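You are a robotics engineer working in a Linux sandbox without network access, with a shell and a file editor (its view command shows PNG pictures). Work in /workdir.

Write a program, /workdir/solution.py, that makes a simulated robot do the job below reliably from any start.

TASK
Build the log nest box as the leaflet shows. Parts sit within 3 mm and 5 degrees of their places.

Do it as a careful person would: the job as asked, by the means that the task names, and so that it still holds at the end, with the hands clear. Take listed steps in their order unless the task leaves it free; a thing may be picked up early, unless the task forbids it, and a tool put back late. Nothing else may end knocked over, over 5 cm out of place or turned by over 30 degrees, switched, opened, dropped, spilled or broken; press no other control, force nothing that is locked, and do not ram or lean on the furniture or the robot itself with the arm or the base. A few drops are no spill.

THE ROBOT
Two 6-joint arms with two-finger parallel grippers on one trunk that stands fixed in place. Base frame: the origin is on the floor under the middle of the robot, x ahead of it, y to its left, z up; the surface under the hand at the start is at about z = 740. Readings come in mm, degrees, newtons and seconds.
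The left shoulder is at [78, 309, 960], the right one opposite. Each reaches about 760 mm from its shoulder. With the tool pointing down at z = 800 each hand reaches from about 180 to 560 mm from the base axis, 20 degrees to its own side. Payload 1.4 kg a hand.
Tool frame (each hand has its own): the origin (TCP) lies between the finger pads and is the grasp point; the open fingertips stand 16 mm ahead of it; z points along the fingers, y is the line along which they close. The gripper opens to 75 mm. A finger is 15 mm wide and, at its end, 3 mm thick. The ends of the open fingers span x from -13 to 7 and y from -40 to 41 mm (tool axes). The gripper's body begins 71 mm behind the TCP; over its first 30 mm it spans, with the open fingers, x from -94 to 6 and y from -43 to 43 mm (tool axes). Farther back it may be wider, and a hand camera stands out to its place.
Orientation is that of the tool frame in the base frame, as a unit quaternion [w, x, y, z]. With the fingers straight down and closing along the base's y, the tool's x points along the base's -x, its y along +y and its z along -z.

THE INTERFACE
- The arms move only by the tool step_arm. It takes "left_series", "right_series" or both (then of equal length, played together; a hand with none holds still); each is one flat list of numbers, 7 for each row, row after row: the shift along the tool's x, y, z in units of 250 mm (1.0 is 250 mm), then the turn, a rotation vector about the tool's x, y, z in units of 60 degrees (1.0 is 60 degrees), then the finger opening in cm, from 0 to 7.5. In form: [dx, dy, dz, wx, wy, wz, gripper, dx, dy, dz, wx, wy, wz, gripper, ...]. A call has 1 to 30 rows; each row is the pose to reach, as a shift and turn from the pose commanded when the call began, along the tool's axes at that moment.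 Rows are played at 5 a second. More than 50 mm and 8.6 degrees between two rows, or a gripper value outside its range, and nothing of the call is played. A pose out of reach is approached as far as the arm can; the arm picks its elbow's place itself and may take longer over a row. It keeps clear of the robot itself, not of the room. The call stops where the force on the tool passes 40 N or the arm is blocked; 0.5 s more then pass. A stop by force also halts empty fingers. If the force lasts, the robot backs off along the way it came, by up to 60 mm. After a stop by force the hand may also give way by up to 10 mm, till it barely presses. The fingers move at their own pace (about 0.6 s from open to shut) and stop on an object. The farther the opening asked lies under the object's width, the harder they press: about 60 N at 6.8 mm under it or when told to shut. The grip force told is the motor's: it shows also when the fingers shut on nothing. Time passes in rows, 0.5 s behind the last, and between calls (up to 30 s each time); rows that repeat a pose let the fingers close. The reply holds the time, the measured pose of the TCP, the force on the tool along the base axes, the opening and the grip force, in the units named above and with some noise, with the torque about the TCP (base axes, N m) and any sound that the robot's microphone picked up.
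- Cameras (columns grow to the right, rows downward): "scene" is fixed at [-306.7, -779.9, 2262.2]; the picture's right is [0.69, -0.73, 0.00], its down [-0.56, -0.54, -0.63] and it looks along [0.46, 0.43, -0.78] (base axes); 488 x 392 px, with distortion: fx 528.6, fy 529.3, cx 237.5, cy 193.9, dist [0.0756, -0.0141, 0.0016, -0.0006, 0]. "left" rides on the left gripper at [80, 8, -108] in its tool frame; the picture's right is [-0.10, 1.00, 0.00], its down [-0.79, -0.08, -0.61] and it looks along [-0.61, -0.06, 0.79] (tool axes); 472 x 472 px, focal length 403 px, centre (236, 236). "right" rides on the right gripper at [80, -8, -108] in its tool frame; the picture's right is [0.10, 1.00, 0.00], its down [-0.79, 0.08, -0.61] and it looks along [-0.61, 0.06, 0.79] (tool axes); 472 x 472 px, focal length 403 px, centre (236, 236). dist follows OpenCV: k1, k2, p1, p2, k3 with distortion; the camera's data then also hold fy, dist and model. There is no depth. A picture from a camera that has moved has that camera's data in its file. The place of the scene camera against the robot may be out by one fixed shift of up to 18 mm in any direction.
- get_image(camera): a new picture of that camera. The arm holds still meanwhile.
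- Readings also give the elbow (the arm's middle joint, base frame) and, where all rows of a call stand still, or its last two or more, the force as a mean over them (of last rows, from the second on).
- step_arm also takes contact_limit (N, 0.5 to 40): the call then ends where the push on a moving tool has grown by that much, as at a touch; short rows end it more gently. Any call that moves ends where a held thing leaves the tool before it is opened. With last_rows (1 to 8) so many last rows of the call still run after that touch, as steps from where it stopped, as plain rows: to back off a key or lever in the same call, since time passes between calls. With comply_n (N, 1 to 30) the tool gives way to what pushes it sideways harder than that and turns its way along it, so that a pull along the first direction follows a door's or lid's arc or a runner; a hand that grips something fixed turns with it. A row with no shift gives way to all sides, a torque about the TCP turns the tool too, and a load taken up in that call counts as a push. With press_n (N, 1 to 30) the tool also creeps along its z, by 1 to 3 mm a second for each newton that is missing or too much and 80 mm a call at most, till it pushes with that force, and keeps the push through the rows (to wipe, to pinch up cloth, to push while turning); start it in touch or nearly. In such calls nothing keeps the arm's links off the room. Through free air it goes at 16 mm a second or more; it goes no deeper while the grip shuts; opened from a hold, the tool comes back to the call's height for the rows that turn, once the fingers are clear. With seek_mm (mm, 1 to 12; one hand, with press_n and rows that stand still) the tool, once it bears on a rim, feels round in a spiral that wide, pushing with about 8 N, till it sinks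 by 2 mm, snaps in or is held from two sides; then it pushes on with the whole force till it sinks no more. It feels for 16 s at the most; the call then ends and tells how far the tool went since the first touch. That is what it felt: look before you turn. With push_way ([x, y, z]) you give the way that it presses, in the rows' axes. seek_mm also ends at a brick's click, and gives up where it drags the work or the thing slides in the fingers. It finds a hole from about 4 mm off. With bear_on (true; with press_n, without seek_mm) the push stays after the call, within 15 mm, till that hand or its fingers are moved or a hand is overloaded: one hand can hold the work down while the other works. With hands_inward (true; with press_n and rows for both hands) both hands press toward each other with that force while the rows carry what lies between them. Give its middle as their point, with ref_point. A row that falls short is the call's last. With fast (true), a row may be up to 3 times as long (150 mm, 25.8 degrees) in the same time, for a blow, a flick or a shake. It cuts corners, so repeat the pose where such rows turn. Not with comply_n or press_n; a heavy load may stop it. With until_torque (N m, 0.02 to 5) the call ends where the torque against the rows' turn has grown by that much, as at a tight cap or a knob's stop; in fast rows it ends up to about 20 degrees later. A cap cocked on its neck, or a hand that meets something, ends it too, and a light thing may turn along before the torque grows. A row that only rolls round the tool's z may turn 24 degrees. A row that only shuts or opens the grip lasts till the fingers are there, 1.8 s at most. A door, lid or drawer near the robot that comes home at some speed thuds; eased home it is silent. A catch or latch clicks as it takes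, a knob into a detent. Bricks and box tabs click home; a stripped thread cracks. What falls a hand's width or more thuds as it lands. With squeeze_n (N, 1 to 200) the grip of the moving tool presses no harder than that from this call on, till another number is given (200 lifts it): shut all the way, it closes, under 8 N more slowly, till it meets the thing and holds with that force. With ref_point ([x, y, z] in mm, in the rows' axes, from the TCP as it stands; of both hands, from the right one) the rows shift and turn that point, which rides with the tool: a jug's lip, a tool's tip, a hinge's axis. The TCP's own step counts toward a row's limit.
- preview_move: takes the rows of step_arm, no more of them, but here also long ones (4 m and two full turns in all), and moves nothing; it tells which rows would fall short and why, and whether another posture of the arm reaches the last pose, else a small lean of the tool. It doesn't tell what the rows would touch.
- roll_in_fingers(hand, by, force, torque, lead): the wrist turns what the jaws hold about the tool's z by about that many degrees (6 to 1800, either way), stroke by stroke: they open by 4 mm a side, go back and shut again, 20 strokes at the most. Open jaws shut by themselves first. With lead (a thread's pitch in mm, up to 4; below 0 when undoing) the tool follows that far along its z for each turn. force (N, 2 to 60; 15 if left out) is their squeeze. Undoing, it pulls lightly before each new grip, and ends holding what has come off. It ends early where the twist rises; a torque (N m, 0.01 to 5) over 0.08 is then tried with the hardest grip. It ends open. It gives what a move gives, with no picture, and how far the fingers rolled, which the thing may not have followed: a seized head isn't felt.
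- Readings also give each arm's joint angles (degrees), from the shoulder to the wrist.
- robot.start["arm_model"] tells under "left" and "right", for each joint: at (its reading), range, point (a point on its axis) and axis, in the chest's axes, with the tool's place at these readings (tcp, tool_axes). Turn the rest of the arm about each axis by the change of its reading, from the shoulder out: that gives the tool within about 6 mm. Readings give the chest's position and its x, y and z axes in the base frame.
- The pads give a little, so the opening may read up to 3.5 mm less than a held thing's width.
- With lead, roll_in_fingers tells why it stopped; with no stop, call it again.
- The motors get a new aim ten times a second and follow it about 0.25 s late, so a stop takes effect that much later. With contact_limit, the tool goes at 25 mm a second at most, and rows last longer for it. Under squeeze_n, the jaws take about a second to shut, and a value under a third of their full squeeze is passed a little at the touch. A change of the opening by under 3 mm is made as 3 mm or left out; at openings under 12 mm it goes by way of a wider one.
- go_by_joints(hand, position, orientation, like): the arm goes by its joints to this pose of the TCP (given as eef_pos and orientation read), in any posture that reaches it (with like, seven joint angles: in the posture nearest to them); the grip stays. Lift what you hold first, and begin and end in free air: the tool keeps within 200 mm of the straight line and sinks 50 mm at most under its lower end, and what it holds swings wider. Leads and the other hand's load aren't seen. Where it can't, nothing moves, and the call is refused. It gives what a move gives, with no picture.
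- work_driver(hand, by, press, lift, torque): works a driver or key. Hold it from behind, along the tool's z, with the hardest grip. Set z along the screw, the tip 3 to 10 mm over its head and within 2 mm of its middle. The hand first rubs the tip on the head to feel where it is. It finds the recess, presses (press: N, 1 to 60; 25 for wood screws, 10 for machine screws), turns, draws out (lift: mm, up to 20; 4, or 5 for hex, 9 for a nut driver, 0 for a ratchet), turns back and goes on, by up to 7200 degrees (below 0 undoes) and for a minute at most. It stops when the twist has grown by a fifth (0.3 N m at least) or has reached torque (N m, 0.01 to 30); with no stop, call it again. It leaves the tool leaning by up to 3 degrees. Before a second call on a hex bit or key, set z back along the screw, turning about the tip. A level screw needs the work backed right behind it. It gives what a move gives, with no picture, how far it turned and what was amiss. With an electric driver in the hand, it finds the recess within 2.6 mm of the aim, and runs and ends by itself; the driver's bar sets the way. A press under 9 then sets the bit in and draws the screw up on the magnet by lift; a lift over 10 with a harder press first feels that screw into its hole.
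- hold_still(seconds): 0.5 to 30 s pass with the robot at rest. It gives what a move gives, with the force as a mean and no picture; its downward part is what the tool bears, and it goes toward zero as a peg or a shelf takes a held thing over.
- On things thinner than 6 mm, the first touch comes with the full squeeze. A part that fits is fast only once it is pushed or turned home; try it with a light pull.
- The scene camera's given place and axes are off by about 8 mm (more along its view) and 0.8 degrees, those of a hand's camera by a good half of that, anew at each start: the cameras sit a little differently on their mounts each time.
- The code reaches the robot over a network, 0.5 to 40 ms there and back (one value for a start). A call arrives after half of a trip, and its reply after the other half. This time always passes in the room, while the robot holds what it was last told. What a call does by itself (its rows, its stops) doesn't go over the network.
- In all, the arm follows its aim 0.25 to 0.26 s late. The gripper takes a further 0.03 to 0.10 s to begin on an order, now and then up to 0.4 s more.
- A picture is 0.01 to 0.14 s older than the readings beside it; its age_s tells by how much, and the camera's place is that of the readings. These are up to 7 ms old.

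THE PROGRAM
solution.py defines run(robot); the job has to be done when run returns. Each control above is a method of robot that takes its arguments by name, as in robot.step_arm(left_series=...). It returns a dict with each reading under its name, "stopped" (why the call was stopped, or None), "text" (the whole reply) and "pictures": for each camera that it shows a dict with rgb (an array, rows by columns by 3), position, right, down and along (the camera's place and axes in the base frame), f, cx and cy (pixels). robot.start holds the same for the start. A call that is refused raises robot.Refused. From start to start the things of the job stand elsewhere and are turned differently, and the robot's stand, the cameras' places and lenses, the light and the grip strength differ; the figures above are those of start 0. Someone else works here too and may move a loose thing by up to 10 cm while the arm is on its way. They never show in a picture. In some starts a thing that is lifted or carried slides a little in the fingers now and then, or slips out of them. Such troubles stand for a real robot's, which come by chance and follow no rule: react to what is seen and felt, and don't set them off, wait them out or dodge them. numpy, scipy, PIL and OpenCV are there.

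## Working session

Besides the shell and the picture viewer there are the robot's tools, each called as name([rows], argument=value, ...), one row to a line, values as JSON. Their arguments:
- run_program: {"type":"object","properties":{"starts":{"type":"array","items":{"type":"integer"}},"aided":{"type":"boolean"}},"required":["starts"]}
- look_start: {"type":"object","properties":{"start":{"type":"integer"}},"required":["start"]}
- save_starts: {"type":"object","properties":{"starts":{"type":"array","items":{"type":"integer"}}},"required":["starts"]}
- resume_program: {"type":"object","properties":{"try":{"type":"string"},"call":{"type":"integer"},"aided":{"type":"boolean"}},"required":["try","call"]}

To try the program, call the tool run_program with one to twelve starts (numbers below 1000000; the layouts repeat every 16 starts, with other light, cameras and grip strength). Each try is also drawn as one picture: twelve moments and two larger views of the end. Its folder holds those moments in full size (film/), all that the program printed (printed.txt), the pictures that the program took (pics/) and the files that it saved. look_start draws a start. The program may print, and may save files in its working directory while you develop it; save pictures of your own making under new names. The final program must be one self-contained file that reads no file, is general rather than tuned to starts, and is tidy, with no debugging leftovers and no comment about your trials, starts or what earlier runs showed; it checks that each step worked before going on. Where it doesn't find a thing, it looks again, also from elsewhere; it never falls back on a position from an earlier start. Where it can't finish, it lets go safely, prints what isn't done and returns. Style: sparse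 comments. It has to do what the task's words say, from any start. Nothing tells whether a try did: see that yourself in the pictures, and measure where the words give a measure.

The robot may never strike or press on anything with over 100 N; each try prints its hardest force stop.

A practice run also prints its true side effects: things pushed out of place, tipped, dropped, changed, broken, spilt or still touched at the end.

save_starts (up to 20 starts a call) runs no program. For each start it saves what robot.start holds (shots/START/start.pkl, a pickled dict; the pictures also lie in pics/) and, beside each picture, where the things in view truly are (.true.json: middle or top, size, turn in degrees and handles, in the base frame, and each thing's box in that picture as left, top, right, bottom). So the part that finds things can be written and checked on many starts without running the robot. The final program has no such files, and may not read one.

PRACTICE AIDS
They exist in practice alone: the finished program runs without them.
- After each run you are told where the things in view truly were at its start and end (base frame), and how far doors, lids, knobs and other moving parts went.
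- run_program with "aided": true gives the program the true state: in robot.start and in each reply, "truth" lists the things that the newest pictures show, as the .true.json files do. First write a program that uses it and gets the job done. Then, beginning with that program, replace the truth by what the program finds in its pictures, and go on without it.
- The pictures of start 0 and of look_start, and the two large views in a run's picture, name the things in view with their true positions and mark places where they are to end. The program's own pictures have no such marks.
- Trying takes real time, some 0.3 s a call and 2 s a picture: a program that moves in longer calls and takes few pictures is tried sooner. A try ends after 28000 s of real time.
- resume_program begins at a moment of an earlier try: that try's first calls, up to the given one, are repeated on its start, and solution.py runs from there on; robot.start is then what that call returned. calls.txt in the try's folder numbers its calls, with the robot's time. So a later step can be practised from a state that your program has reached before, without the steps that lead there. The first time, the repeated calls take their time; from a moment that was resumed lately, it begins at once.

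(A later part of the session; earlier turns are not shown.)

```bash
cd /workdir && cat src/e_plan.py
```

```text
# ---------------------------------------------------------------- planning

class Seat:
    """Where a part belongs, in the floor's frame, and the seats that carry it."""

    def __init__(self, name, kind, local, below=(), holed=None):
        self.name, self.kind, self.local, self.below, self.holed = name, kind, local, below, holed
        self.part, self.attempts, self.misses = None, 0, 0


def make_seats(front):
    """The leaflet's steps. front is the sign of the floor's y at the entrance."""
    seats, lengthwise = [], turn("z", 90)
    for k in range(4):
        below = seats[-2:]
        seats += [Seat(f"long log {2 * k + i + 1}", "long", shift(s * SHORT_NOTCH, 0, 16 + 27.8 * k) @ lengthwise, below)
                  for i, s in enumerate((1, -1))]
        kind, below = "short" if k < 3 else "gable", seats[-2:]
        seats += [Seat(f"short log {2 * k + i + 1}" if k < 3 else ("plain gable", "holed gable")[i], kind,
                       shift(0, s * LONG_NOTCH, 29.9 + 27.8 * k), below, s == front if k == 3 else None)
                  for i, s in enumerate((-front, front))]
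    return seats + [Seat("ridge log", "ridge", shift(z=157.9) @ lengthwise, seats[-2:]),
                    Seat("roof", "roof", shift(z=127.2) @ lengthwise, seats[-2:])]


class Grasps:
    """Ways to take a kind of part, upright or rolled over: tool poses in the part's frame, cheapest first."""

    # heights of the fingertips and of the part's top there, its width, the opening, offsets along the part, most tilt
    # of a pinch; tilted more, the shut fingers hook over its far edge
    SIZES = {("long", 0): (4, 24, 18, 36, (-14, -28, -42), 46), ("long", 90): (3, 14, 28, 44, (-14, -34, 28, -80), 15),
             ("short", 0): (4, 24, 18, 36, (-12, -24, -32), 46), ("short", 90): (3, 14, 28, 44, (-14, -32, 26, -70), 15),
             ("gable", 0): (29, 58, 18, 40, (-20, -30, -50, 50), 46), ("gable", 90): (3, 18, 64.3, 75, (-12, 6), 0),
             ("ridge", 0): (2.5, 14, 14, 33, (-14, -28, -40), 34), ("ridge", 90): (2.5, 11, 17.6, 35, (-14, -36, 30, -80), 15),
             ("ridge", 180): (2.5, 14, 14, 33, (-14, -36, 30, -80), 34),
             ("roof", 0): (66, 85, 14, 32, (-6, -18, -45, -80), 15), ("floor", 0): (18.5, 30, 18, 40, (0, -16, -32), 28)}

    def __init__(self, kind, roll):
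        tips, top, self.width, opening, offsets, most = self.SIZES[kind, roll]
        rows = []

        def lowest(m, gap):
            return apply(m, box((-6.2, 6.2), (-gap / 2 - 3, gap / 2 + 3), (16.2,)))[:, 2].min()

        def tool(pitch, tilt):
            lean, far, steep = turn("x", tilt) @ turn("y", -pitch) @ DOWN, np.sign(tilt), abs(tilt)
            if tilt == 0:
                return shift(z=tips - lowest(lean, opening)) @ lean, opening
            if steep > most:
                hook = shift(0, far * self.width / 2, top) @ lean @ shift(0, far * 14, 8)
                return shift(z=max(0, tips + 1 - lowest(hook, 0))) @ hook, 0
            low, aside = tips - 1 - steep * (0.55 if kind == "gable" else 0.125), self.width / 2 + 6 - steep / 8
            gap = (aside + self.width / 2) * np.cos(steep * RAD) + (top - max(low, 0) - 3) * np.sin(steep * RAD) + 8
            near_tip = apply(lean, np.array([0, -far * gap / 2, 16]))
            return shift(0, -far * aside - near_tip[1], low - lowest(lean, gap)) @ lean, gap

        for pitch, tilt in itertools.product((-10, 0, 8, 15, 21, 27, 33, 39, 45),
                                             (0, *np.outer((8, 15, *range(22, 65, 6)), (1, -1)).ravel())):
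            (leaning, gap), level = tool(pitch, tilt), tool(pitch, 0)[0]
            for lane, facing, offset in itertools.product((-LONG_NOTCH, LONG_NOTCH) if kind == "floor" else (0,), (0, 180), offsets):
                cost = abs(pitch - 17) / 14 + 2 * (pitch > 40) + abs(offsets[0] - offset) / 22 + abs(tilt) / 3 + 3 * (tilt != 0)
                lower = 18 * (kind == "gable" and abs(offset) > 40)
                place = inv(resting(kind, roll)) @ shift(0, lane, -lower) @ turn("z", facing) @ shift(offset)
                lifts = gap > 0 and (kind != "roof" or (offset > -20 and tilt == 0))
                if tilt == 0 or not lower:
                    rows.append((cost + lower / 4, place @ leaning, place @ level, gap, tilt, lifts))
                if tilt == 0 and kind in ("long", "short", "ridge"):
                    rows.append((cost + 3, place @ level, place @ level, self.width + 8, 0, lifts))
        rows.sort(key=lambda r: r[0])
        self.cost, self.tool, self.carrying, self.opening, self.tilt, self.lifts = map(np.array, zip(*rows))
        self.level = self.lifts & (self.tilt == 0)


GRASPS = {key: Grasps(*key) for key in Grasps.SIZES}
HALF_TURN = turn("z", 180)
TWINS = {"long": resting("long", 180), "short": resting("short", 180), "gable": HALF_TURN, "ridge": HALF_TURN}
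HOVER = {"long": 36, "short": 36, "gable": 36, "ridge": 43, "roof": 40}
BACK_OFF = {"long": 52, "short": 52, "gable": 58, "ridge": 45, "roof": 45, "floor": 50}


class Plan:
    """One hand takes one part with one grasp and brings it to a goal pose."""

    def __init__(self, hand, part, grasps, index):
        self.hand, self.part, self.cost, self.goal = hand, part, grasps.cost[index], None
        self.tool, self.opening, self.tilt = grasps.tool[index], grasps.opening[index], grasps.tilt[index]
        self.carrying, self.width = grasps.carrying[index], grasps.width


def clearance(points, bodies):
    """Least distance from points to (shape, pose) bodies, up to 60 mm."""
    points, least = points.reshape(-1, 3), 60.0
    for shape, m in bodies:
        near = points[norm(points - apply(m, shape.centre)) < norm(shape.size) / 2 + 60]
        if len(near):
            least = min(least, shape.distance(apply(inv(m), near)).min())
    return least


def clear_of_trunk(side, tools):
    """Whether the wrist and the camera keep off the plate that carries the arms."""
    wrist, camera = (tools[..., :3, :] @ [x, 0, z, 1] for x, z in ((-44, -100), (90, -115)))
    return ((wrist[..., 0] > np.interp(wrist[..., 2], (890, 950, 1000), (244, 230, 150))) & (tools[..., 1, 3] * side > -170) &
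            (camera[..., 0] > np.interp(camera[..., 2], (875, 900), (186, 90))) &
            ((norm((camera - axis_of(side))[..., :2]) > 128) | (camera[..., 2] > 1030)))


class Planner:
    def __init__(self, world, hands):
        self.world, self.hands = world, hands

    def obstacles(self, *ignored):
        return [(p.shape, p.pose) for p in self.world.parts if p not in ignored and not isinstance(p.parent, Hand)]

    @staticmethod
    def reaches(hand, tools, room):
        """Which of many nearby tool poses a hand reaches, allowing for its error about there."""
        raw = inverse(hand.side, tools)
        fine = joint_room(raw) > -12
        sample = raw[fine.argmax()] if fine.any() else hand.joints
        tools = forward(hand.side, sample) @ inv(hand.pose_at(sample)) @ tools
        return (joint_room(inverse(hand.side, tools)) > room - 4) & clear_of_trunk(hand.side, tools)

    def can_work(self, hand, tool, away, opening, bodies, room):
        """Whether a hand can come to a pose from a pose farther away without touching anything."""
        ends = np.array([hand.solve(tool), hand.solve(away)])
        if (joint_room(ends) < [room, 2]).any() or not all(clear_of_trunk(hand.side, forward(hand.side, q)) for q in ends):
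            return False
        points, elbow, wrist = swept([away, *between(away, tool, 18)], hand_points(opening)), *chain(hand.side, ends[0])[2:4]
        body = points[:, -len(BODY_POINTS):]
        return (clearance(points, bodies) > 2.5 + 7 * abs(tool[2, 1]) and clearance(body, bodies) > 9 and
                clearance(np.linspace(elbow[:3, 3], wrist[:3, 3], 9), bodies) > 55 and
                body[..., 2].min() > TABLE + 10 and self.world.clear_of_leaflet(body, 0).all())

    def takes(self, hand, part, bodies=None, at=None, allowed=True):
        """Plans for taking a part, cheapest first."""
        grasps, built = part.grasps, isinstance(part.parent, Part) and at is None
        for other, tool in part.shunned if at is None else ():
            allowed = allowed & ((other is not hand) | (np.abs(grasps.tool - tool)[:, :3] * [1, 1, 1, 0.01] > 0.13).any((1, 2)))
        at = part.pose if at is None else at
        bodies = self.obstacles(part) if bodies is None else bodies
        if built:
            bodies = [b for b in bodies if norm(apply(inv(b[1]), part.middle)[:2]) > 12]
        options = np.flatnonzero(self.reaches(hand, at @ grasps.tool, 5) & allowed)
        for i in np.r_[options[:40], options[40::max(1, len(options) // 40)]]:
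            tool = at @ grasps.tool[i]
            away = shift(z=BACK_OFF[part.kind]) @ tool if built else tool @ shift(z=-BACK_OFF[part.kind])
            if self.can_work(hand, tool, away, grasps.opening[i], bodies, 5):
                yield Plan(hand, part, grasps, i)

    def can_seat(self, hand, kind, tool, bodies, room):
        return self.can_work(hand, tool, shift(z=HOVER[kind]) @ tool, GRASPS[kind, 0].width + 12, bodies, room)

    def seating_grasps(self, hand, kind, goal, bodies, room):
        """The grasps with which a hand can put a part at a goal pose, either way round."""
        grasps = GRASPS[kind, 0]
        fine = np.zeros(len(grasps.cost), bool)
        for end in (goal, goal @ HALF_TURN):
            for i in np.flatnonzero(grasps.level & self.reaches(hand, end @ grasps.tool, room) & (grasps.cost < 4))[:16]:
                fine[i] |= self.can_seat(hand, kind, end @ grasps.tool[i], bodies, room)
        return fine

    def transfer(self, part, goal, bodies):
        """The cheapest plan that brings a part straight to a goal pose, or to that pose turned half round."""
        best, grasps = None, part.grasps
        for hand, end in itertools.product(self.hands, (goal, goal @ HALF_TURN)):
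            allowed = grasps.level & self.reaches(hand, end @ grasps.tool, 6)
            for plan in self.takes(hand, part, allowed=allowed) if allowed.any() else ():
                if self.can_seat(hand, part.kind, end @ plan.tool, bodies, 6):
                    plan.goal, plan.cost = end, plan.cost + abs(hand.solve(end @ plan.tool)[5]) / 90
                    best = plan if best is None or plan.cost < best.cost else best
                    break
        return best

    def meeting(self, giver, part, hold):
        """How a fallen part, held with the tool at a pose in its frame, can pass to the other hand a quarter turn round.

        Gives that hand's plan, whose goal is the pose where they meet, and the half turn that the part is counted with.
        """
        taker, grasps, bodies = giver.other, GRASPS[part.kind, part.roll - 90], self.obstacles(part)
        angles = RNG.uniform((-180, -60, -35), (180, 60, 35), (6000, 3))
        tools = poses_of(Rotation.from_euler("ZXY", angles, degrees=True), RNG.uniform((300, -190, 880), (540, 190, 1010), (6000, 3))) @ DOWN
        room = joint_room(inverse(giver.side, tools))
        fine = (room > 12) & clear_of_trunk(giver.side, tools) & (np.abs(angles[:, 1]) > 25)
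        tools, room, options = tools[fine], room[fine], []
        crowding = sum(np.exp(-norm(tools[:, :2, 3] - m[:2, 3]) / 120) * 6 for shape, m in bodies if shape is SHAPES["floor"])
        for twin, i in itertools.product((np.eye(4), TWINS[part.kind]), np.flatnonzero(grasps.level & (grasps.opening > grasps.width + 10))):
            others = tools @ (inv(hold) @ twin @ grasps.tool[i])
            least = np.minimum(room, joint_room(inverse(taker.side, others))) if len(tools) else room
            apart = ((tools - others) @ [-44, 0, -166, 1])[:, 1] * giver.side
            cost = np.where((least > 12) & (apart > 130) & clear_of_trunk(taker.side, others), crowding - np.minimum(least, 30) / 4, np.inf)
            options += [(cost[k] + grasps.cost[i], k, i, twin) for k in np.argsort(cost)[:2] if cost[k] < np.inf]
        for _, k, i, twin in sorted(options, key=lambda option: option[0]):
            at, plan = tools[k] @ inv(hold), Plan(taker, part, grasps, i)
            plan.tool = twin @ plan.tool
            other, back = at @ plan.tool, shift(z=-BACK_OFF[part.kind])
            if all(clearance(swept([a, *between(a, a @ back, 18)], hand_points(opening)), hand_bodies(b, width)) > 9 for a, opening, b, width in (
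                    (other, plan.opening, tools[k], part.grasps.width), (tools[k], part.grasps.width + 14, other, plan.width))):
                if (clearance(apply(at, part.shape.skin), bodies) > 30 and self.can_work(taker, other, other @ back, plan.opening, bodies, 8)
                        and self.can_work(giver, tools[k], tools[k] @ back, 75, bodies, 8)):
                    plan.goal = at
                    return plan, twin

    def giving_grasps(self, hand, part):
        """The grasps of a fallen part from which a hand can pass it on."""
        grasps, fine = part.grasps, np.zeros(len(part.grasps.cost), bool)
        for i in np.flatnonzero(grasps.level & (grasps.cost < 3)):
            fine[i] = self.meeting(hand, part, grasps.tool[i]) is not None
        return fine

    def room_round(self, part, poses, keep_out=()):
        """Distance from a part, at each of some poses on the table, to the nearest other thing or edge."""
        world, size = self.world, np.abs(part.rest[:3, :3]) @ part.shape.size
        room = depth_in((world.inland > 0) & (opened(world.foreign > 0, 2, 2) == 0) & ~world.footprints([*self.obstacles(part), *keep_out]))
        lanes = (0,) if size[1] < 30 else np.linspace(-1, 1, 5) * (size[1] / 2 - 9)
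        points = apply(inv(part.rest), box(np.linspace(-1, 1, 7) * (size[0] / 2 - 6), lanes, (0,)))
        return room[world.cell_of(swept(poses, points))].min(1)

    def spots(self, part, keep_out=()):
        """Free places on the table for a part, as poses, and the room round each."""
        xy = self.world.cells[(self.world.inland > 25) & (self.world.cells[..., 0] < 650)]
        poses = np.tile([on_table(0, 0, yaw) @ part.rest for yaw in range(0, 360, 15)], (len(xy), 1, 1))
        poses[:, :2, 3] += np.repeat(xy, 24, 0)
        room = self.room_round(part, poses, keep_out)
        return poses[room > 21], room[room > 21]

    def parking(self, part, holds, wish, keep_out):
        """The best (cost, pose) on the table for a part, for each (hand, tool pose in the part's frame) that holds it."""
        (spots, room), bodies = self.spots(part, keep_out), self.obstacles(part)
        promising = wish.promising(spots) if wish else np.ones(len(spots), bool)
        for hand, tool in holds:
            q, radius = inverse(hand.side, spots @ tool), norm(spots[:, :2, 3] - axis_of(hand.side)[:2])
            cost = (norm(spots[:, :3, 3] - part.middle) / 400 + np.abs(radius - 370) / 150 + 2 * np.exp((21 - room) / 14) +
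                    np.abs(q[:, 5]) / 70 + RNG.random(len(q)) * 0.3)
            order = np.flatnonzero((joint_room(q) > 8) & promising & clear_of_trunk(hand.side, spots @ tool))
            order = order[np.argsort(cost[order])][np.unique(np.geomspace(1, len(order), 40).astype(int)) - 1] if len(order) else []
            yield next(((cost[k], spots[k]) for k in order if self.can_work(
                hand, spots[k] @ tool, spots[k] @ tool @ shift(z=-55), min(part.grasps.width + 18, 75), bodies, 5)
                and (wish is None or wish.holds(spots[k]))), None)

    def place_for(self, hand, wish, keep_out):
        """A place for the held part, and its pose against that place when let go: level if possible, else on one end."""
        part = hand.held
        for angle, terms in itertools.product((0, 5, -5, 14, -14, 28, -28), ((wish, keep_out), (None, keep_out), (None, ()))):
            m = turn("y", angle) @ part.rest
            lean = inv(part.rest) @ shift(z=-apply(m, part.shape.corners)[:, 2].min()) @ m
            found = next(self.parking(part, [(hand, lean @ inv(part.local))], *terms))
            if found:
                return found[1], lean
        return None, None

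    def route(self, hand, goal):
        """A joint path to a goal that keeps the hand, and what it holds, clear of everything."""
        points = hand_points(max(hand.opening, hand.grip))[::2]
        if hand.held:
            points = np.vstack([points, apply(hand.held.local, hand.held.shape.skin)])
        bodies, best = self.obstacles(), None
        if not hand.other.parked:
            bodies += hand_bodies(hand.other.pose, hand.other.opening) + [(p.shape, p.pose) for p in [hand.other.held] if p]
        errors = [hand.error(q, np.zeros(6)) for q in (hand.joints, goal)]

        def room_at(poses):
            cloud = swept(poses, points)
            return min(clearance(cloud, bodies), cloud[..., 2].min() - TABLE + 4)

        wanted = min(18, room_at([hand.pose]) - 2, room_at([hand.pose_at(goal)]) - 2)
        for height, swing in [(h, None) for h in (0, 815, 850, 885, 920, 955, 985, 1010)] + list(itertools.product((1035, 1070), (None, 0, 1))):
            up, down = [hand.joints, *self.raised(hand, hand.joints, height)], [goal, *self.raised(hand, goal, height)]
            ends = up[-1], down[-1]
            stops = up + ([] if swing is None else [np.r_[ends[swing][0], ends[1 - swing][1:]]]) + down[::-1]
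            qs = np.vstack([np.linspace(a, b, int(np.abs(a - b).max() / 2.5) + 2) for a, b in zip(stops, stops[1:])])
            share = np.abs(qs - qs[0]).sum(1) / (np.abs(qs - qs[0]).sum(1) + np.abs(qs - goal).sum(1) + 1e-9)
            room = room_at([forward(hand.side, q) @ errors[int(s > 0.5)] for q, s in zip(qs, share)])
            if best is None or room > best[0] + 1:
                best = (room, stops[1:])
            if room >= wanted:
                break
        note('route', hand.name, 'h', height, 'room %.0f wanted %.0f' % (best[0], wanted)) if best[0] < wanted else 0  #D
        return best[1]

    @staticmethod
    def raised(hand, q, height):
        """Joint stops that lift the tool to a height, drawing it in where the reach demands."""
        tool, stops = hand.pose_at(q), []
        while tool[2, 3] < height - 3:
            rise, inward = min(35, height - tool[2, 3]), (axis_of(hand.side) - tool[:3, 3])[:2]
            for draw, lean in itertools.product((0, 12, 25, 45), (0, 8, -8)):
                higher = shift(*inward / norm(inward) * draw, rise) @ tool @ turn("y", lean)
                q = hand.solve(higher)
                if joint_room(q) > 0:
                    break
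            else:
                break
            tool = higher
            stops.append(q)
        return stops


class Wish:
    """That a part should lie where a hand can take it, past some bodies, with one of the grasps marked for that hand."""

    def __init__(self, planner, part, grasps, bodies):
        self.planner, self.part, self.grasps, self.bodies = planner, part, grasps, bodies

    def promising(self, spots):
        fine = np.zeros(len(spots), bool)
        for hand, allowed in self.grasps.items():
            for tool in self.part.grasps.tool[allowed][:4]:
                fine |= joint_room(inverse(hand.side, spots @ tool)) > 10
        return fine

    def holds(self, at):
        return any(next(self.planner.takes(hand, self.part, self.bodies, at, allowed), None) for hand, allowed in self.grasps.items())
```

run_program(starts=[39,55,32,36,47,27,40,29,22,26,28,30], aided=true)

```text
start 39: the program ran to its end; ended at 890 s after 537 calls; force stops 0; side effects: none; picture: runs/017_start39/film.png
truly, at the start (base frame, mm): nest box floor middle [616.0, -115.0, 755.0], turned -96.0 degrees; long log middle [388.0, 144.0, 754.0], turned -99.0 degrees; long log middle [417.0, 397.0, 754.0], turned 34.0 degrees; short log middle [440.0, -318.0, 754.0], turned -127.0 degrees; short log middle [402.0, -212.0, 754.0], turned -2.0 degrees; long log middle [330.0, 190.0, 754.0], turned -91.0 degrees; long log middle [478.0, 160.0, 754.0], turned -66.0 degrees; short log middle [485.0, -655.0, 754.0], turned 128.0 degrees; short log middle [434.0, -415.0, 754.0], turned -6.0 degrees; long log middle [566.0, 138.0, 754.0], turned -92.0 degrees; long log middle [627.0, 140.0, 754.0], turned -88.0 degrees; short log middle [413.0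, -457.0, 754.0], turned 0.0 degrees; short log middle [527.0, -510.0, 754.0], turned 0.0 degrees; long log middle [684.0, 103.0, 754.0], turned -89.0 degrees; long log middle [378.0, -54.0, 754.0], turned -83.0 degrees; holed gable middle [606.0, 319.0, 772.0], turned -163.0 degrees
truly, at the end (base frame, mm): nest box floor middle [431.0, 4.0, 755.0], turned -89.0 degrees; short log middle [370.0, 4.0, 784.0], turned -89.0 degrees; short log middle [494.0, 6.0, 784.0], turned 91.0 degrees; long log middle [431.0, 57.0, 798.0], turned 1.0 degrees; long log middle [432.0, -47.0, 770.0], turned 1.0 degrees; short log middle [370.0, 3.0, 839.0], turned -89.0 degrees; short log middle [494.0, 6.0, 812.0], turned 91.0 degrees; long log middle [432.0, 57.0, 825.0], turned 1.0 degrees; long log middle [430.0, 57.0, 770.0], turned 1.0 degrees; short log middle [370.0, 3.0, 812.0], turned 91.0 degrees; short log middle [494.0, 5.0, 839.0], turned 91.0 degrees; holed gable middle [370.0, 3.0, 885.0], turned 91.0 degrees; green roof middle [432.0, 4.0, 909.0], turned -89.0 degrees
The nest box is built.

start 55: the program ran to its end; ended at 774 s after 434 calls; force stops 0; side effects: none; picture: runs/017_start55/film.png
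truly, at the start (base frame, mm): nest box floor middle [616.0, -115.0, 755.0], turned -96.0 degrees; long log middle [388.0, 144.0, 754.0], turned -99.0 degrees; long log middle [417.0, 397.0, 754.0], turned 34.0 degrees; short log middle [440.0, -318.0, 754.0], turned -127.0 degrees; short log middle [402.0, -212.0, 754.0], turned -2.0 degrees; long log middle [330.0, 190.0, 754.0], turned -91.0 degrees; long log middle [478.0, 160.0, 754.0], turned -66.0 degrees; short log middle [485.0, -655.0, 754.0], turned 128.0 degrees; short log middle [434.0, -415.0, 754.0], turned -6.0 degrees; long log middle [566.0, 138.0, 754.0], turned -92.0 degrees; long log middle [627.0, 140.0, 754.0], turned -88.0 degrees; short log middle [413.0, -457.0, 754.0], turned 0.0 degrees; short log middle [527.0, -510.0, 754.0], turned 0.0 degrees; long log middle [684.0, 103.0, 754.0], turned -89.0 degrees; long log middle [378.0, -54.0, 754.0], turned -83.0 degrees; holed gable middle [606.0, 319.0, 772.0], turned -163.0 degrees
truly, at the end (base frame, mm): nest box floor middle [423.0, -29.0, 755.0], turned -91.0 degrees; long log middle [424.0, -80.0, 826.0], turned 0.0 degrees; long log middle [425.0, 24.0, 798.0], turned -1.0 degrees; short log middle [362.0, -28.0, 784.0], turned -91.0 degrees; long log middle [424.0, 24.0, 770.0], turned -1.0 degrees; long log middle [423.0, -80.0, 770.0], turned -1.0 degrees; short log middle [363.0, -27.0, 840.0], turned -91.0 degrees; long log middle [425.0, 24.0, 826.0], turned 0.0 degrees; long log middle [424.0, -80.0, 854.0], turned -1.0 degrees; short log middle [362.0, -28.0, 812.0], turned 89.0 degrees; long log middle [425.0, 24.0, 854.0], turned -1.0 degrees; long log middle [424.0, -80.0, 798.0], turned -1.0 degrees; plain gable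 middle [766.0, 91.0, 749.0], turned -85.0 degrees; red ridge beam middle [441.0, 235.0, 749.0], turned 30.0 degrees; green roof middle [762.0, -355.0, 783.0], turned -14.0 degrees
Stopped: the plain gable could not be seated.
Not done: plain gable, holed gable, ridge log, roof.

start 32: the program ran to its end; ended at 702 s after 424 calls; force stops 0; side effects: none; picture: runs/017_start32/film.png
truly, at the start (base frame, mm): nest box floor middle [591.0, 58.0, 755.0], turned 94.0 degrees; long log middle [373.0, 283.0, 754.0], turned -78.0 degrees; long log middle [428.0, 264.0, 754.0], turned -90.0 degrees; short log middle [576.0, -117.0, 754.0], turned -5.0 degrees; short log middle [443.0, -163.0, 754.0], turned -1.0 degrees; long log middle [488.0, 268.0, 754.0], turned -92.0 degrees; long log middle [530.0, 275.0, 754.0], turned -91.0 degrees; short log middle [501.0, -232.0, 754.0], turned -24.0 degrees; short log middle [467.0, -460.0, 754.0], turned 163.0 degrees; long log middle [583.0, 306.0, 754.0], turned -91.0 degrees; long log middle [754.0, 235.0, 754.0], turned 102.0 degrees; short log middle [459.0, -311.0, 754.0], turned 4.0 degrees; short log middle [454.0, -387.0, 754.0], turned 13.0 degrees; long log middle [661.0, 353.0, 754.0], turned -96.0 degrees; long log middle [360.0, 27.0, 754.0], turned -85.0 degrees; holed gable middle [453.0, 433.0, 772.0], turned 28.0 degrees
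truly, at the end (base frame, mm): nest box floor middle [447.0, 20.0, 755.0], turned 91.0 degrees; long log middle [447.0, 72.0, 798.0], turned 1.0 degrees; long log middle [448.0, -32.0, 770.0], turned -179.0 degrees; short log middle [385.0, 19.0, 784.0], turned 90.0 degrees; short log middle [509.0, 21.0, 784.0], turned 91.0 degrees; long log middle [447.0, 72.0, 770.0], turned -179.0 degrees; long log middle [448.0, -32.0, 798.0], turned -179.0 degrees; short log middle [510.0, 21.0, 812.0], turned 91.0 degrees; short log middle [386.0, 19.0, 839.0], turned -89.0 degrees; long log middle [449.0, -32.0, 825.0], turned 1.0 degrees; long log middle [447.0, 72.0, 853.0], turned -180.0 degrees; short log middle [386.0, 18.0, 812.0], turned 91.0 degrees; long log middle [449.0, -32.0, 853.0], turned -180.0 degrees; long log middle [447.0, 72.0, 825.0], turned 1.0 degrees; holed gable middle [386.0, 20.0, 885.0], turned -89.0 degrees; green roof middle [448.0, 20.0, 909.0], turned -90.0 degrees
The nest box is built.

start 36: the program ran to its end; ended at 742 s after 446 calls; force stops 0; side effects: none; picture: runs/017_start36/film.png
truly, at the start (base frame, mm): nest box floor middle [575.0, 44.0, 755.0], turned -93.0 degrees; long log middle [350.0, 242.0, 754.0], turned -87.0 degrees; long log middle [396.0, 267.0, 754.0], turned -93.0 degrees; short log middle [584.0, -78.0, 754.0], turned 176.0 degrees; short log middle [445.0, -151.0, 754.0], turned -6.0 degrees; long log middle [450.0, 241.0, 754.0], turned -91.0 degrees; long log middle [568.0, 241.0, 754.0], turned -84.0 degrees; short log middle [431.0, -196.0, 754.0], turned 0.0 degrees; short log middle [530.0, -439.0, 754.0], turned 4.0 degrees; long log middle [709.0, 71.0, 754.0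], turned 90.0 degrees; long log middle [619.0, 262.0, 754.0], turned -92.0 degrees; short log middle [462.0, -245.0, 754.0], turned 2.0 degrees; short log middle [410.0, -337.0, 754.0], turned 35.0 degrees; long log middle [716.0, 275.0, 754.0], turned -50.0 degrees; long log middle [374.0, -27.0, 754.0], turned 76.0 degrees; holed gable middle [478.0, 498.0, 772.0], turned -35.0 degrees
truly, at the end (base frame, mm): nest box floor middle [445.0, 48.0, 755.0], turned -89.0 degrees; long log middle [444.0, 100.0, 770.0], turned 1.0 degrees; long log middle [447.0, -4.0, 798.0], turned -179.0 degrees; short log middle [508.0, 49.0, 784.0], turned -89.0 degrees; short log middle [384.0, 46.0, 784.0], turned 91.0 degrees; long log middle [446.0, -4.0, 770.0], turned 1.0 degrees; long log middle [445.0, 100.0, 798.0], turned 1.0 degrees; short log middle [508.0, 50.0, 812.0], turned 91.0 degrees; short log middle [384.0, 47.0, 839.0], turned 92.0 degrees; long log middle [447.0, -3.0, 853.0], turned -179.0 degrees; long log middle [445.0, 101.0, 825.0], turned 1.0 degrees; short log middle [385.0, 47.0, 812.0], turned 91.0 degrees; short log middle [508.0, 50.0, 839.0], turned 92.0 degrees; long log middle [445.0, 101.0, 853.0], turned 1.0 degrees; long log middle [448.0, -3.0, 825.0], turned 1.0 degrees; holed gable middle [384.0, 47.0, 885.0], turned -89.0 degrees
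The nest box is built.

start 47: the program ran to its end; ended at 821 s after 481 calls; force stops 0; side effects: none; picture: runs/017_start47/film.png
truly, at the start (base frame, mm): nest box floor middle [567.0, 91.0, 755.0], turned -84.0 degrees; long log middle [358.0, 354.0, 754.0], turned -96.0 degrees; long log middle [417.0, 294.0, 754.0], turned -81.0 degrees; short log middle [417.0, -55.0, 754.0], turned -6.0 degrees; short log middle [437.0, -116.0, 754.0], turned -8.0 degrees; long log middle [479.0, 328.0, 754.0], turned -85.0 degrees; long log middle [531.0, 299.0, 754.0], turned -97.0 degrees; short log middle [452.0, -211.0, 754.0], turned 4.0 degrees; short log middle [440.0, -405.0, 754.0], turned -148.0 degrees; long log middle [619.0, 333.0, 754.0], turned -78.0 degrees; long log middle [729.0, 118.0, 754.0], turned 87.0 degrees; short log middle [453.0, -260.0, 754.0], turned 6.0 degrees; short log middle [473.0, -319.0, 754.0], turned 9.0 degrees; long log middle [725.0, 328.0, 754.0], turned -85.0 degrees; long log middle [364.0, 67.0, 754.0], turned -84.0 degrees; holed gable middle [439.0, 500.0, 772.0], turned 162.0 degrees
truly, at the end (base frame, mm): nest box floor middle [447.0, 49.0, 755.0], turned -89.0 degrees; long log middle [449.0, -3.0, 825.0], turned -179.0 degrees; long log middle [446.0, 101.0, 770.0], turned -179.0 degrees; short log middle [386.0, 47.0, 839.0], turned 91.0 degrees; short log middle [509.0, 51.0, 784.0], turned -88.0 degrees; long log middle [446.0, 101.0, 798.0], turned -178.0 degrees; long log middle [449.0, -3.0, 798.0], turned -178.0 degrees; short log middle [385.0, 47.0, 784.0], turned 92.0 degrees; short log middle [510.0, 50.0, 839.0], turned -89.0 degrees; long log middle [447.0,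 101.0, 825.0], turned 1.0 degrees; long log middle [447.0, 100.0, 853.0], turned 1.0 degrees; short log middle [510.0, 51.0, 812.0], turned 91.0 degrees; short log middle [386.0, 47.0, 812.0], turned 91.0 degrees; long log middle [449.0, -4.0, 853.0], turned 1.0 degrees; long log middle [449.0, -3.0, 770.0], turned -179.0 degrees; holed gable middle [386.0, 47.0, 885.0], turned 91.0 degrees
The nest box is built.

start 27: the program ran to its end; ended at 815 s after 471 calls; force stops 0; side effects: none; picture: runs/017_start27/film.png
truly, at the start (base frame, mm): nest box floor middle [543.0, 66.0, 755.0], turned -89.0 degrees; long log middle [359.0, 453.0, 754.0], turned 102.0 degrees; long log middle [339.0, 258.0, 754.0], turned 79.0 degrees; short log middle [396.0, -110.0, 754.0], turned -4.0 degrees; short log middle [391.0, -155.0, 754.0], turned -4.0 degrees; long log middle [434.0, 282.0, 754.0], turned -93.0 degrees; long log middle [490.0, 270.0, 754.0], turned -92.0 degrees; short log middle [388.0, -197.0, 754.0], turned 3.0 degrees; short log middle [377.0, -252.0, 754.0], turned -11.0 degrees; long log middle [579.0, 276.0, 754.0], turned -88.0 degrees; long log middle [694.0, 243.0, 754.0], turned 79.0 degrees; short log middle [524.0, -170.0, 754.0], turned -112.0 degrees; short log middle [413.0, -425.0, 754.0], turned -150.0 degrees; long log middle [627.0, 280.0, 754.0], turned -84.0 degrees; long log middle [316.0, 61.0, 754.0], turned -80.0 degrees; holed gable middle [546.0, 437.0, 772.0], turned -5.0 degrees
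truly, at the end (base frame, mm): nest box floor middle [412.0, 45.0, 755.0], turned -89.0 degrees; long log middle [412.0, 97.0, 825.0], turned 1.0 degrees; short log middle [475.0, 46.0, 784.0], turned 91.0 degrees; short log middle [351.0, 44.0, 812.0], turned 91.0 degrees; long log middle [411.0, 97.0, 770.0], turned -179.0 degrees; short log middle [475.0, 46.0, 812.0], turned 91.0 degrees; short log middle [476.0, 47.0, 839.0], turned 91.0 degrees; long log middle [412.0, 97.0, 798.0], turned 1.0 degrees; short log middle [351.0, 44.0, 784.0], turned -89.0 degrees; short log middle [352.0, 45.0, 839.0], turned -89.0 degrees; holed gable middle [351.0, 45.0, 885.0], turned -89.0 degrees; plain gable middle [475.0, 47.0, 885.0], turned 91.0 degrees; green roof middle [413.0, 46.0, 909.0], turned -89.0 degrees
The nest box is built.

start 40: the program ran to its end; ended at 823 s after 498 calls; force stops 0; side effects: none; picture: runs/017_start40/film.png
truly, at the start (base frame, mm): nest box floor middle [534.0, -110.0, 755.0], turned -95.0 degrees; long log middle [305.0, 127.0, 754.0], turned -85.0 degrees; long log middle [380.0, 125.0, 754.0], turned -91.0 degrees; short log middle [450.0, -235.0, 754.0], turned 6.0 degrees; short log middle [381.0, -296.0, 754.0], turned -1.0 degrees; long log middle [427.0, 132.0, 754.0], turned -93.0 degrees; long log middle [677.0, 219.0, 754.0], turned 86.0 degrees; short log middle [384.0, -353.0, 754.0], turned -1.0 degrees; short log middle [406.0, -401.0, 754.0], turned -8.0 degrees; long log middle [523.0, 306.0, 754.0], turned -78.0 degrees; long log middle [542.0, 90.0, 754.0], turned -106.0 degrees; short log middle [386.0, -495.0, 754.0], turned 1.0 degrees; short log middle [284.0, -440.0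, 754.0], turned -89.0 degrees; long log middle [609.0, 159.0, 754.0], turned -94.0 degrees; long log middle [381.0, 14.0, 754.0], turned -1.0 degrees; holed gable middle [341.0, 303.0, 772.0], turned 61.0 degrees
truly, at the end (base frame, mm): nest box floor middle [412.0, -26.0, 755.0], turned -91.0 degrees; long log middle [414.0, 26.0, 825.0], turned -1.0 degrees; long log middle [411.0, -78.0, 798.0], turned -1.0 degrees; short log middle [475.0, -28.0, 784.0], turned 89.0 degrees; short log middle [351.0, -25.0, 784.0], turned 88.0 degrees; long log middle [414.0, 26.0, 770.0], turned -1.0 degrees; long log middle [412.0, -78.0, 853.0], turned 179.0 degrees; short log middle [475.0, -28.0, 812.0], turned 89.0 degrees; short log middle [351.0, -25.0, 812.0], turned 89.0 degrees; long log middle [414.0, 26.0, 798.0], turned 179.0 degrees; long log middle [412.0, -78.0, 825.0], turned -1.0 degrees; short log middle [351.0, -25.0, 839.0], turned 89.0 degrees; short log middle [475.0, -27.0, 839.0], turned 89.0 degrees; long log middle [414.0, 26.0, 853.0], turned -1.0 degrees; long log middle [412.0, -78.0, 770.0], turned -1.0 degrees; holed gable middle [351.0, -26.0, 885.0], turned -91.0 degrees
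The nest box is built.

start 29: the program ran to its end; ended at 756 s after 434 calls; force stops 0; side effects: none; picture: runs/017_start29/film.png
truly, at the start (base frame, mm): nest box floor middle [492.0, 62.0, 755.0], turned -96.0 degrees; long log middle [336.0, 281.0, 754.0], turned -89.0 degrees; long log middle [383.0, 264.0, 754.0], turned -91.0 degrees; short log middle [414.0, -101.0, 754.0], turned -3.0 degrees; short log middle [409.0, -160.0, 754.0], turned 1.0 degrees; long log middle [435.0, 272.0, 754.0], turned -93.0 degrees; long log middle [479.0, 268.0, 754.0], turned -89.0 degrees; short log middle [410.0, -208.0, 754.0], turned 8.0 degrees; short log middle [417.0, -263.0, 754.0], turned 9.0 degrees; long log middle [524.0, 260.0, 754.0], turned -93.0 degrees; long log middle [594.0, 271.0, 754.0], turned -99.0 degrees; short log middle [412.0, -316.0, 754.0], turned -3.0 degrees; short log middle [527.0, -401.0, 754.0], turned 13.0 degrees; long log middle [678.0, 232.0, 754.0], turned -110.0 degrees; long log middle [332.0, 22.0, 754.0], turned -95.0 degrees; holed gable middle [408.0, 465.0, 772.0], turned -67.0 degrees
truly, at the end (base frame, mm): nest box floor middle [431.0, 37.0, 755.0], turned -91.0 degrees; long log middle [432.0, 89.0, 770.0], turned 179.0 degrees; short log middle [494.0, 36.0, 784.0], turned -91.0 degrees; short log middle [369.0, 38.0, 784.0], turned 89.0 degrees; long log middle [433.0, 89.0, 798.0], turned 179.0 degrees; short log middle [494.0, 36.0, 812.0], turned 89.0 degrees; short log middle [370.0, 38.0, 812.0], turned 89.0 degrees; short log middle [493.0, 37.0, 839.0], turned 89.0 degrees; short log middle [369.0, 39.0, 839.0], turned 89.0 degrees; long log middle [432.0, 90.0,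 853.0], turned 179.0 degrees; long log middle [432.0, 90.0, 825.0], turned 179.0 degrees; holed gable middle [369.0, 38.0, 885.0], turned 89.0 degrees; plain gable middle [493.0, 36.0, 885.0], turned 89.0 degrees; green roof middle [431.0, 37.0, 909.0], turned -91.0 degrees
The nest box is built.

start 22: the program ran to its end; ended at 714 s after 422 calls; force stops 0; side effects: none; picture: runs/017_start22/film.png
truly, at the start (base frame, mm): nest box floor middle [471.0, -122.0, 755.0], turned -79.0 degrees; long log middle [218.0, 166.0, 754.0], turned -92.0 degrees; long log middle [267.0, 173.0, 754.0], turned -96.0 degrees; short log middle [292.0, -254.0, 754.0], turned 4.0 degrees; short log middle [341.0, -344.0, 754.0], turned -19.0 degrees; long log middle [321.0, 118.0, 754.0], turned -86.0 degrees; long log middle [370.0, 171.0, 754.0], turned -95.0 degrees; short log middle [278.0, -640.0, 754.0], turned 31.0 degrees; short log middle [311.0, -408.0, 754.0], turned -1.0 degrees; long log middle [451.0, 90.0, 754.0], turned -100.0 degrees; long log middle [522.0, 189.0, 754.0], turned -101.0 degrees; short log middle [259.0, -460.0, 754.0], turned -174.0 degrees; short log middle [269.0, -511.0, 754.0], turned -6.0 degrees; long log middle [584.0, 126.0, 754.0], turned -88.0 degrees; long log middle [230.0, -116.0, 754.0], turned -78.0 degrees; holed gable middle [269.0, 358.0, 772.0], turned -28.0 degrees
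truly, at the end (base frame, mm): nest box floor middle [400.0, -44.0, 755.0], turned -90.0 degrees; long log middle [400.0, 9.0, 853.0], turned 1.0 degrees; long log middle [401.0, -96.0, 798.0], turned 1.0 degrees; short log middle [338.0, -45.0, 784.0], turned 90.0 degrees; short log middle [462.0, -44.0, 784.0], turned 90.0 degrees; long log middle [400.0, 8.0, 825.0], turned 1.0 degrees; short log middle [463.0, -43.0, 839.0], turned -90.0 degrees; short log middle [462.0, -44.0, 812.0], turned 90.0 degrees; long log middle [401.0, -96.0, 853.0], turned 1.0 degrees; long log middle [401.0, 8.0, 798.0], turned -179.0 degrees; short log middle [338.0, -45.0, 812.0], turned -90.0 degrees; short log middle [339.0, -45.0, 839.0], turned 90.0 degrees; long log middle [401.0, -96.0, 825.0], turned 1.0 degrees; long log middle [400.0, -96.0, 770.0], turned -180.0 degrees; holed gable middle [338.0, -44.0, 885.0], turned -89.0 degrees; plain gable middle [462.0, -43.0, 885.0], turned -89.0 degrees
The nest box is built.

start 26: the program ran to its end; ended at 726 s after 428 calls; force stops 0; side effects: none; picture: runs/017_start26/film.png
truly, at the start (base frame, mm): nest box floor middle [480.0, -50.0, 755.0], turned -90.0 degrees; long log middle [289.0, 194.0, 754.0], turned -90.0 degrees; long log middle [327.0, 170.0, 754.0], turned -92.0 degrees; short log middle [338.0, -169.0, 754.0], turned -85.0 degrees; short log middle [649.0, -19.0, 754.0], turned -79.0 degrees; long log middle [372.0, 142.0, 754.0], turned -95.0 degrees; long log middle [418.0, 165.0, 754.0], turned -89.0 degrees; short log middle [349.0, -305.0, 754.0], turned 0.0 degrees; short log middle [385.0, -352.0, 754.0], turned -2.0 degrees; long log middle [472.0, 143.0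, 754.0], turned -85.0 degrees; long log middle [547.0, 186.0, 754.0], turned -101.0 degrees; short log middle [381.0, -407.0, 754.0], turned -14.0 degrees; short log middle [364.0, -522.0, 754.0], turned 123.0 degrees; long log middle [597.0, 254.0, 754.0], turned -89.0 degrees; long log middle [276.0, -115.0, 754.0], turned -88.0 degrees; holed gable middle [463.0, 367.0, 772.0], turned 103.0 degrees
truly, at the end (base frame, mm): nest box floor middle [425.0, -59.0, 755.0], turned -89.0 degrees; long log middle [424.0, -8.0, 853.0], turned 1.0 degrees; long log middle [426.0, -111.0, 798.0], turned -179.0 degrees; short log middle [487.0, -58.0, 784.0], turned -89.0 degrees; short log middle [363.0, -61.0, 784.0], turned -89.0 degrees; long log middle [425.0, -111.0, 770.0], turned -179.0 degrees; long log middle [425.0, -7.0, 825.0], turned 1.0 degrees; short log middle [487.0, -58.0, 812.0], turned 91.0 degrees; short log middle [363.0, -60.0, 812.0], turned 91.0 degrees; long log middle [424.0, -7.0, 798.0], turned 1.0 degrees; long log middle [427.0, -111.0, 825.0], turned 1.0 degrees; short log middle [487.0, -59.0, 839.0], turned 91.0 degrees; short log middle [363.0, -60.0, 839.0], turned -89.0 degrees; long log middle [426.0, -111.0, 853.0], turned 1.0 degrees; long log middle [423.0, -7.0, 770.0], turned -179.0 degrees; holed gable middle [363.0, -60.0, 885.0], turned -89.0 degrees
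The nest box is built.

start 28: the program ran to its end; ended at 720 s after 421 calls; force stops 0; side effects: none; picture: runs/017_start28/film.png
truly, at the start (base frame, mm): nest box floor middle [656.0, -115.0, 755.0], turned 96.0 degrees; long log middle [327.0, 242.0, 754.0], turned 86.0 degrees; long log middle [384.0, 153.0, 754.0], turned -88.0 degrees; short log middle [405.0, -206.0, 754.0], turned 1.0 degrees; short log middle [397.0, -257.0, 754.0], turned -5.0 degrees; long log middle [433.0, 183.0, 754.0], turned -84.0 degrees; long log middle [488.0, 141.0, 754.0], turned -94.0 degrees; short log middle [409.0, -304.0, 754.0], turned -1.0 degrees; short log middle [493.0, -436.0, 754.0], turned 78.0 degrees; long log middle [569.0, 341.0, 754.0], turned 144.0 degrees; long log middle [594.0, 172.0, 754.0], turned -140.0 degrees; short log middle [364.0, -376.0, 754.0], turned -22.0 degrees; short log middle [364.0, -504.0, 754.0], turned 136.0 degrees; long log middle [491.0, -85.0, 754.0], turned 111.0 degrees; long log middle [332.0, -53.0, 754.0], turned -86.0 degrees; holed gable middle [409.0, 373.0, 772.0], turned 96.0 degrees
truly, at the end (base frame, mm): nest box floor middle [415.0, -56.0, 755.0], turned 88.0 degrees; long log middle [414.0, -108.0, 798.0], turned -2.0 degrees; long log middle [417.0, -4.0, 770.0], turned -2.0 degrees; short log middle [478.0, -59.0, 784.0], turned 88.0 degrees; short log middle [354.0, -54.0, 784.0], turned 88.0 degrees; long log middle [414.0, -108.0, 770.0], turned -2.0 degrees; long log middle [416.0, -109.0, 853.0], turned -1.0 degrees; short log middle [478.0, -59.0, 812.0], turned 88.0 degrees; short log middle [479.0, -59.0, 839.0], turned 88.0 degrees; long log middle [415.0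, -109.0, 825.0], turned 178.0 degrees; long log middle [418.0, -4.0, 798.0], turned 178.0 degrees; short log middle [354.0, -55.0, 812.0], turned 88.0 degrees; short log middle [355.0, -56.0, 839.0], turned -92.0 degrees; long log middle [418.0, -5.0, 825.0], turned 178.0 degrees; long log middle [418.0, -5.0, 853.0], turned -1.0 degrees; holed gable middle [355.0, -55.0, 885.0], turned -92.0 degrees
The nest box is built.

start 30: the program ran to its end; ended at 699 s after 425 calls; force stops 0; side effects: none; picture: runs/017_start30/film.png
truly, at the start (base frame, mm): nest box floor middle [430.0, 100.0, 755.0], turned -90.0 degrees; long log middle [301.0, 441.0, 754.0], turned -180.0 degrees; long log middle [242.0, 326.0, 754.0], turned -104.0 degrees; short log middle [403.0, -15.0, 754.0], turned -3.0 degrees; short log middle [277.0, -107.0, 754.0], turned -11.0 degrees; long log middle [299.0, 308.0, 754.0], turned -92.0 degrees; long log middle [375.0, 329.0, 754.0], turned -90.0 degrees; short log middle [316.0, -165.0, 754.0], turned 8.0 degrees; short log middle [275.0, -211.0, 754.0], turned -180.0 degrees; long log middle [433.0, 291.0, 754.0], turned 82.0 degrees; long log middle [373.0, 519.0, 754.0], turned 7.0 degrees; short log middle [332.0, -313.0, 754.0], turned 29.0 degrees; short log middle [306.0, -58.0, 754.0], turned 179.0 degrees; long log middle [527.0, 321.0, 754.0], turned -122.0 degrees; long log middle [209.0, 78.0, 754.0], turned -93.0 degrees; holed gable middle [221.0, 543.0, 772.0], turned 62.0 degrees
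truly, at the end (base frame, mm): nest box floor middle [387.0, 63.0, 755.0], turned -90.0 degrees; long log middle [388.0, 12.0, 853.0], turned 180.0 degrees; long log middle [388.0, 11.0, 825.0], turned -180.0 degrees; short log middle [450.0, 63.0, 839.0], turned 90.0 degrees; short log middle [326.0, 63.0, 784.0], turned -90.0 degrees; long log middle [388.0, 115.0, 770.0], turned 0.0 degrees; long log middle [387.0, 11.0, 798.0], turned 0.0 degrees; short log middle [450.0, 63.0, 784.0], turned 90.0 degrees; short log middle [326.0, 64.0, 839.0], turned -90.0 degrees; long log middle [387.0, 11.0, 770.0], turned 0.0 degrees; long log middle [387.0, 115.0, 825.0], turned 0.0 degrees; short log middle [449.0, 63.0, 812.0], turned 90.0 degrees; short log middle [325.0, 63.0, 812.0], turned -90.0 degrees; long log middle [388.0, 115.0, 798.0], turned 180.0 degrees; long log middle [388.0, 116.0, 853.0], turned 0.0 degrees; holed gable middle [326.0, 64.0, 885.0], turned -90.0 degrees
The nest box is built.
```

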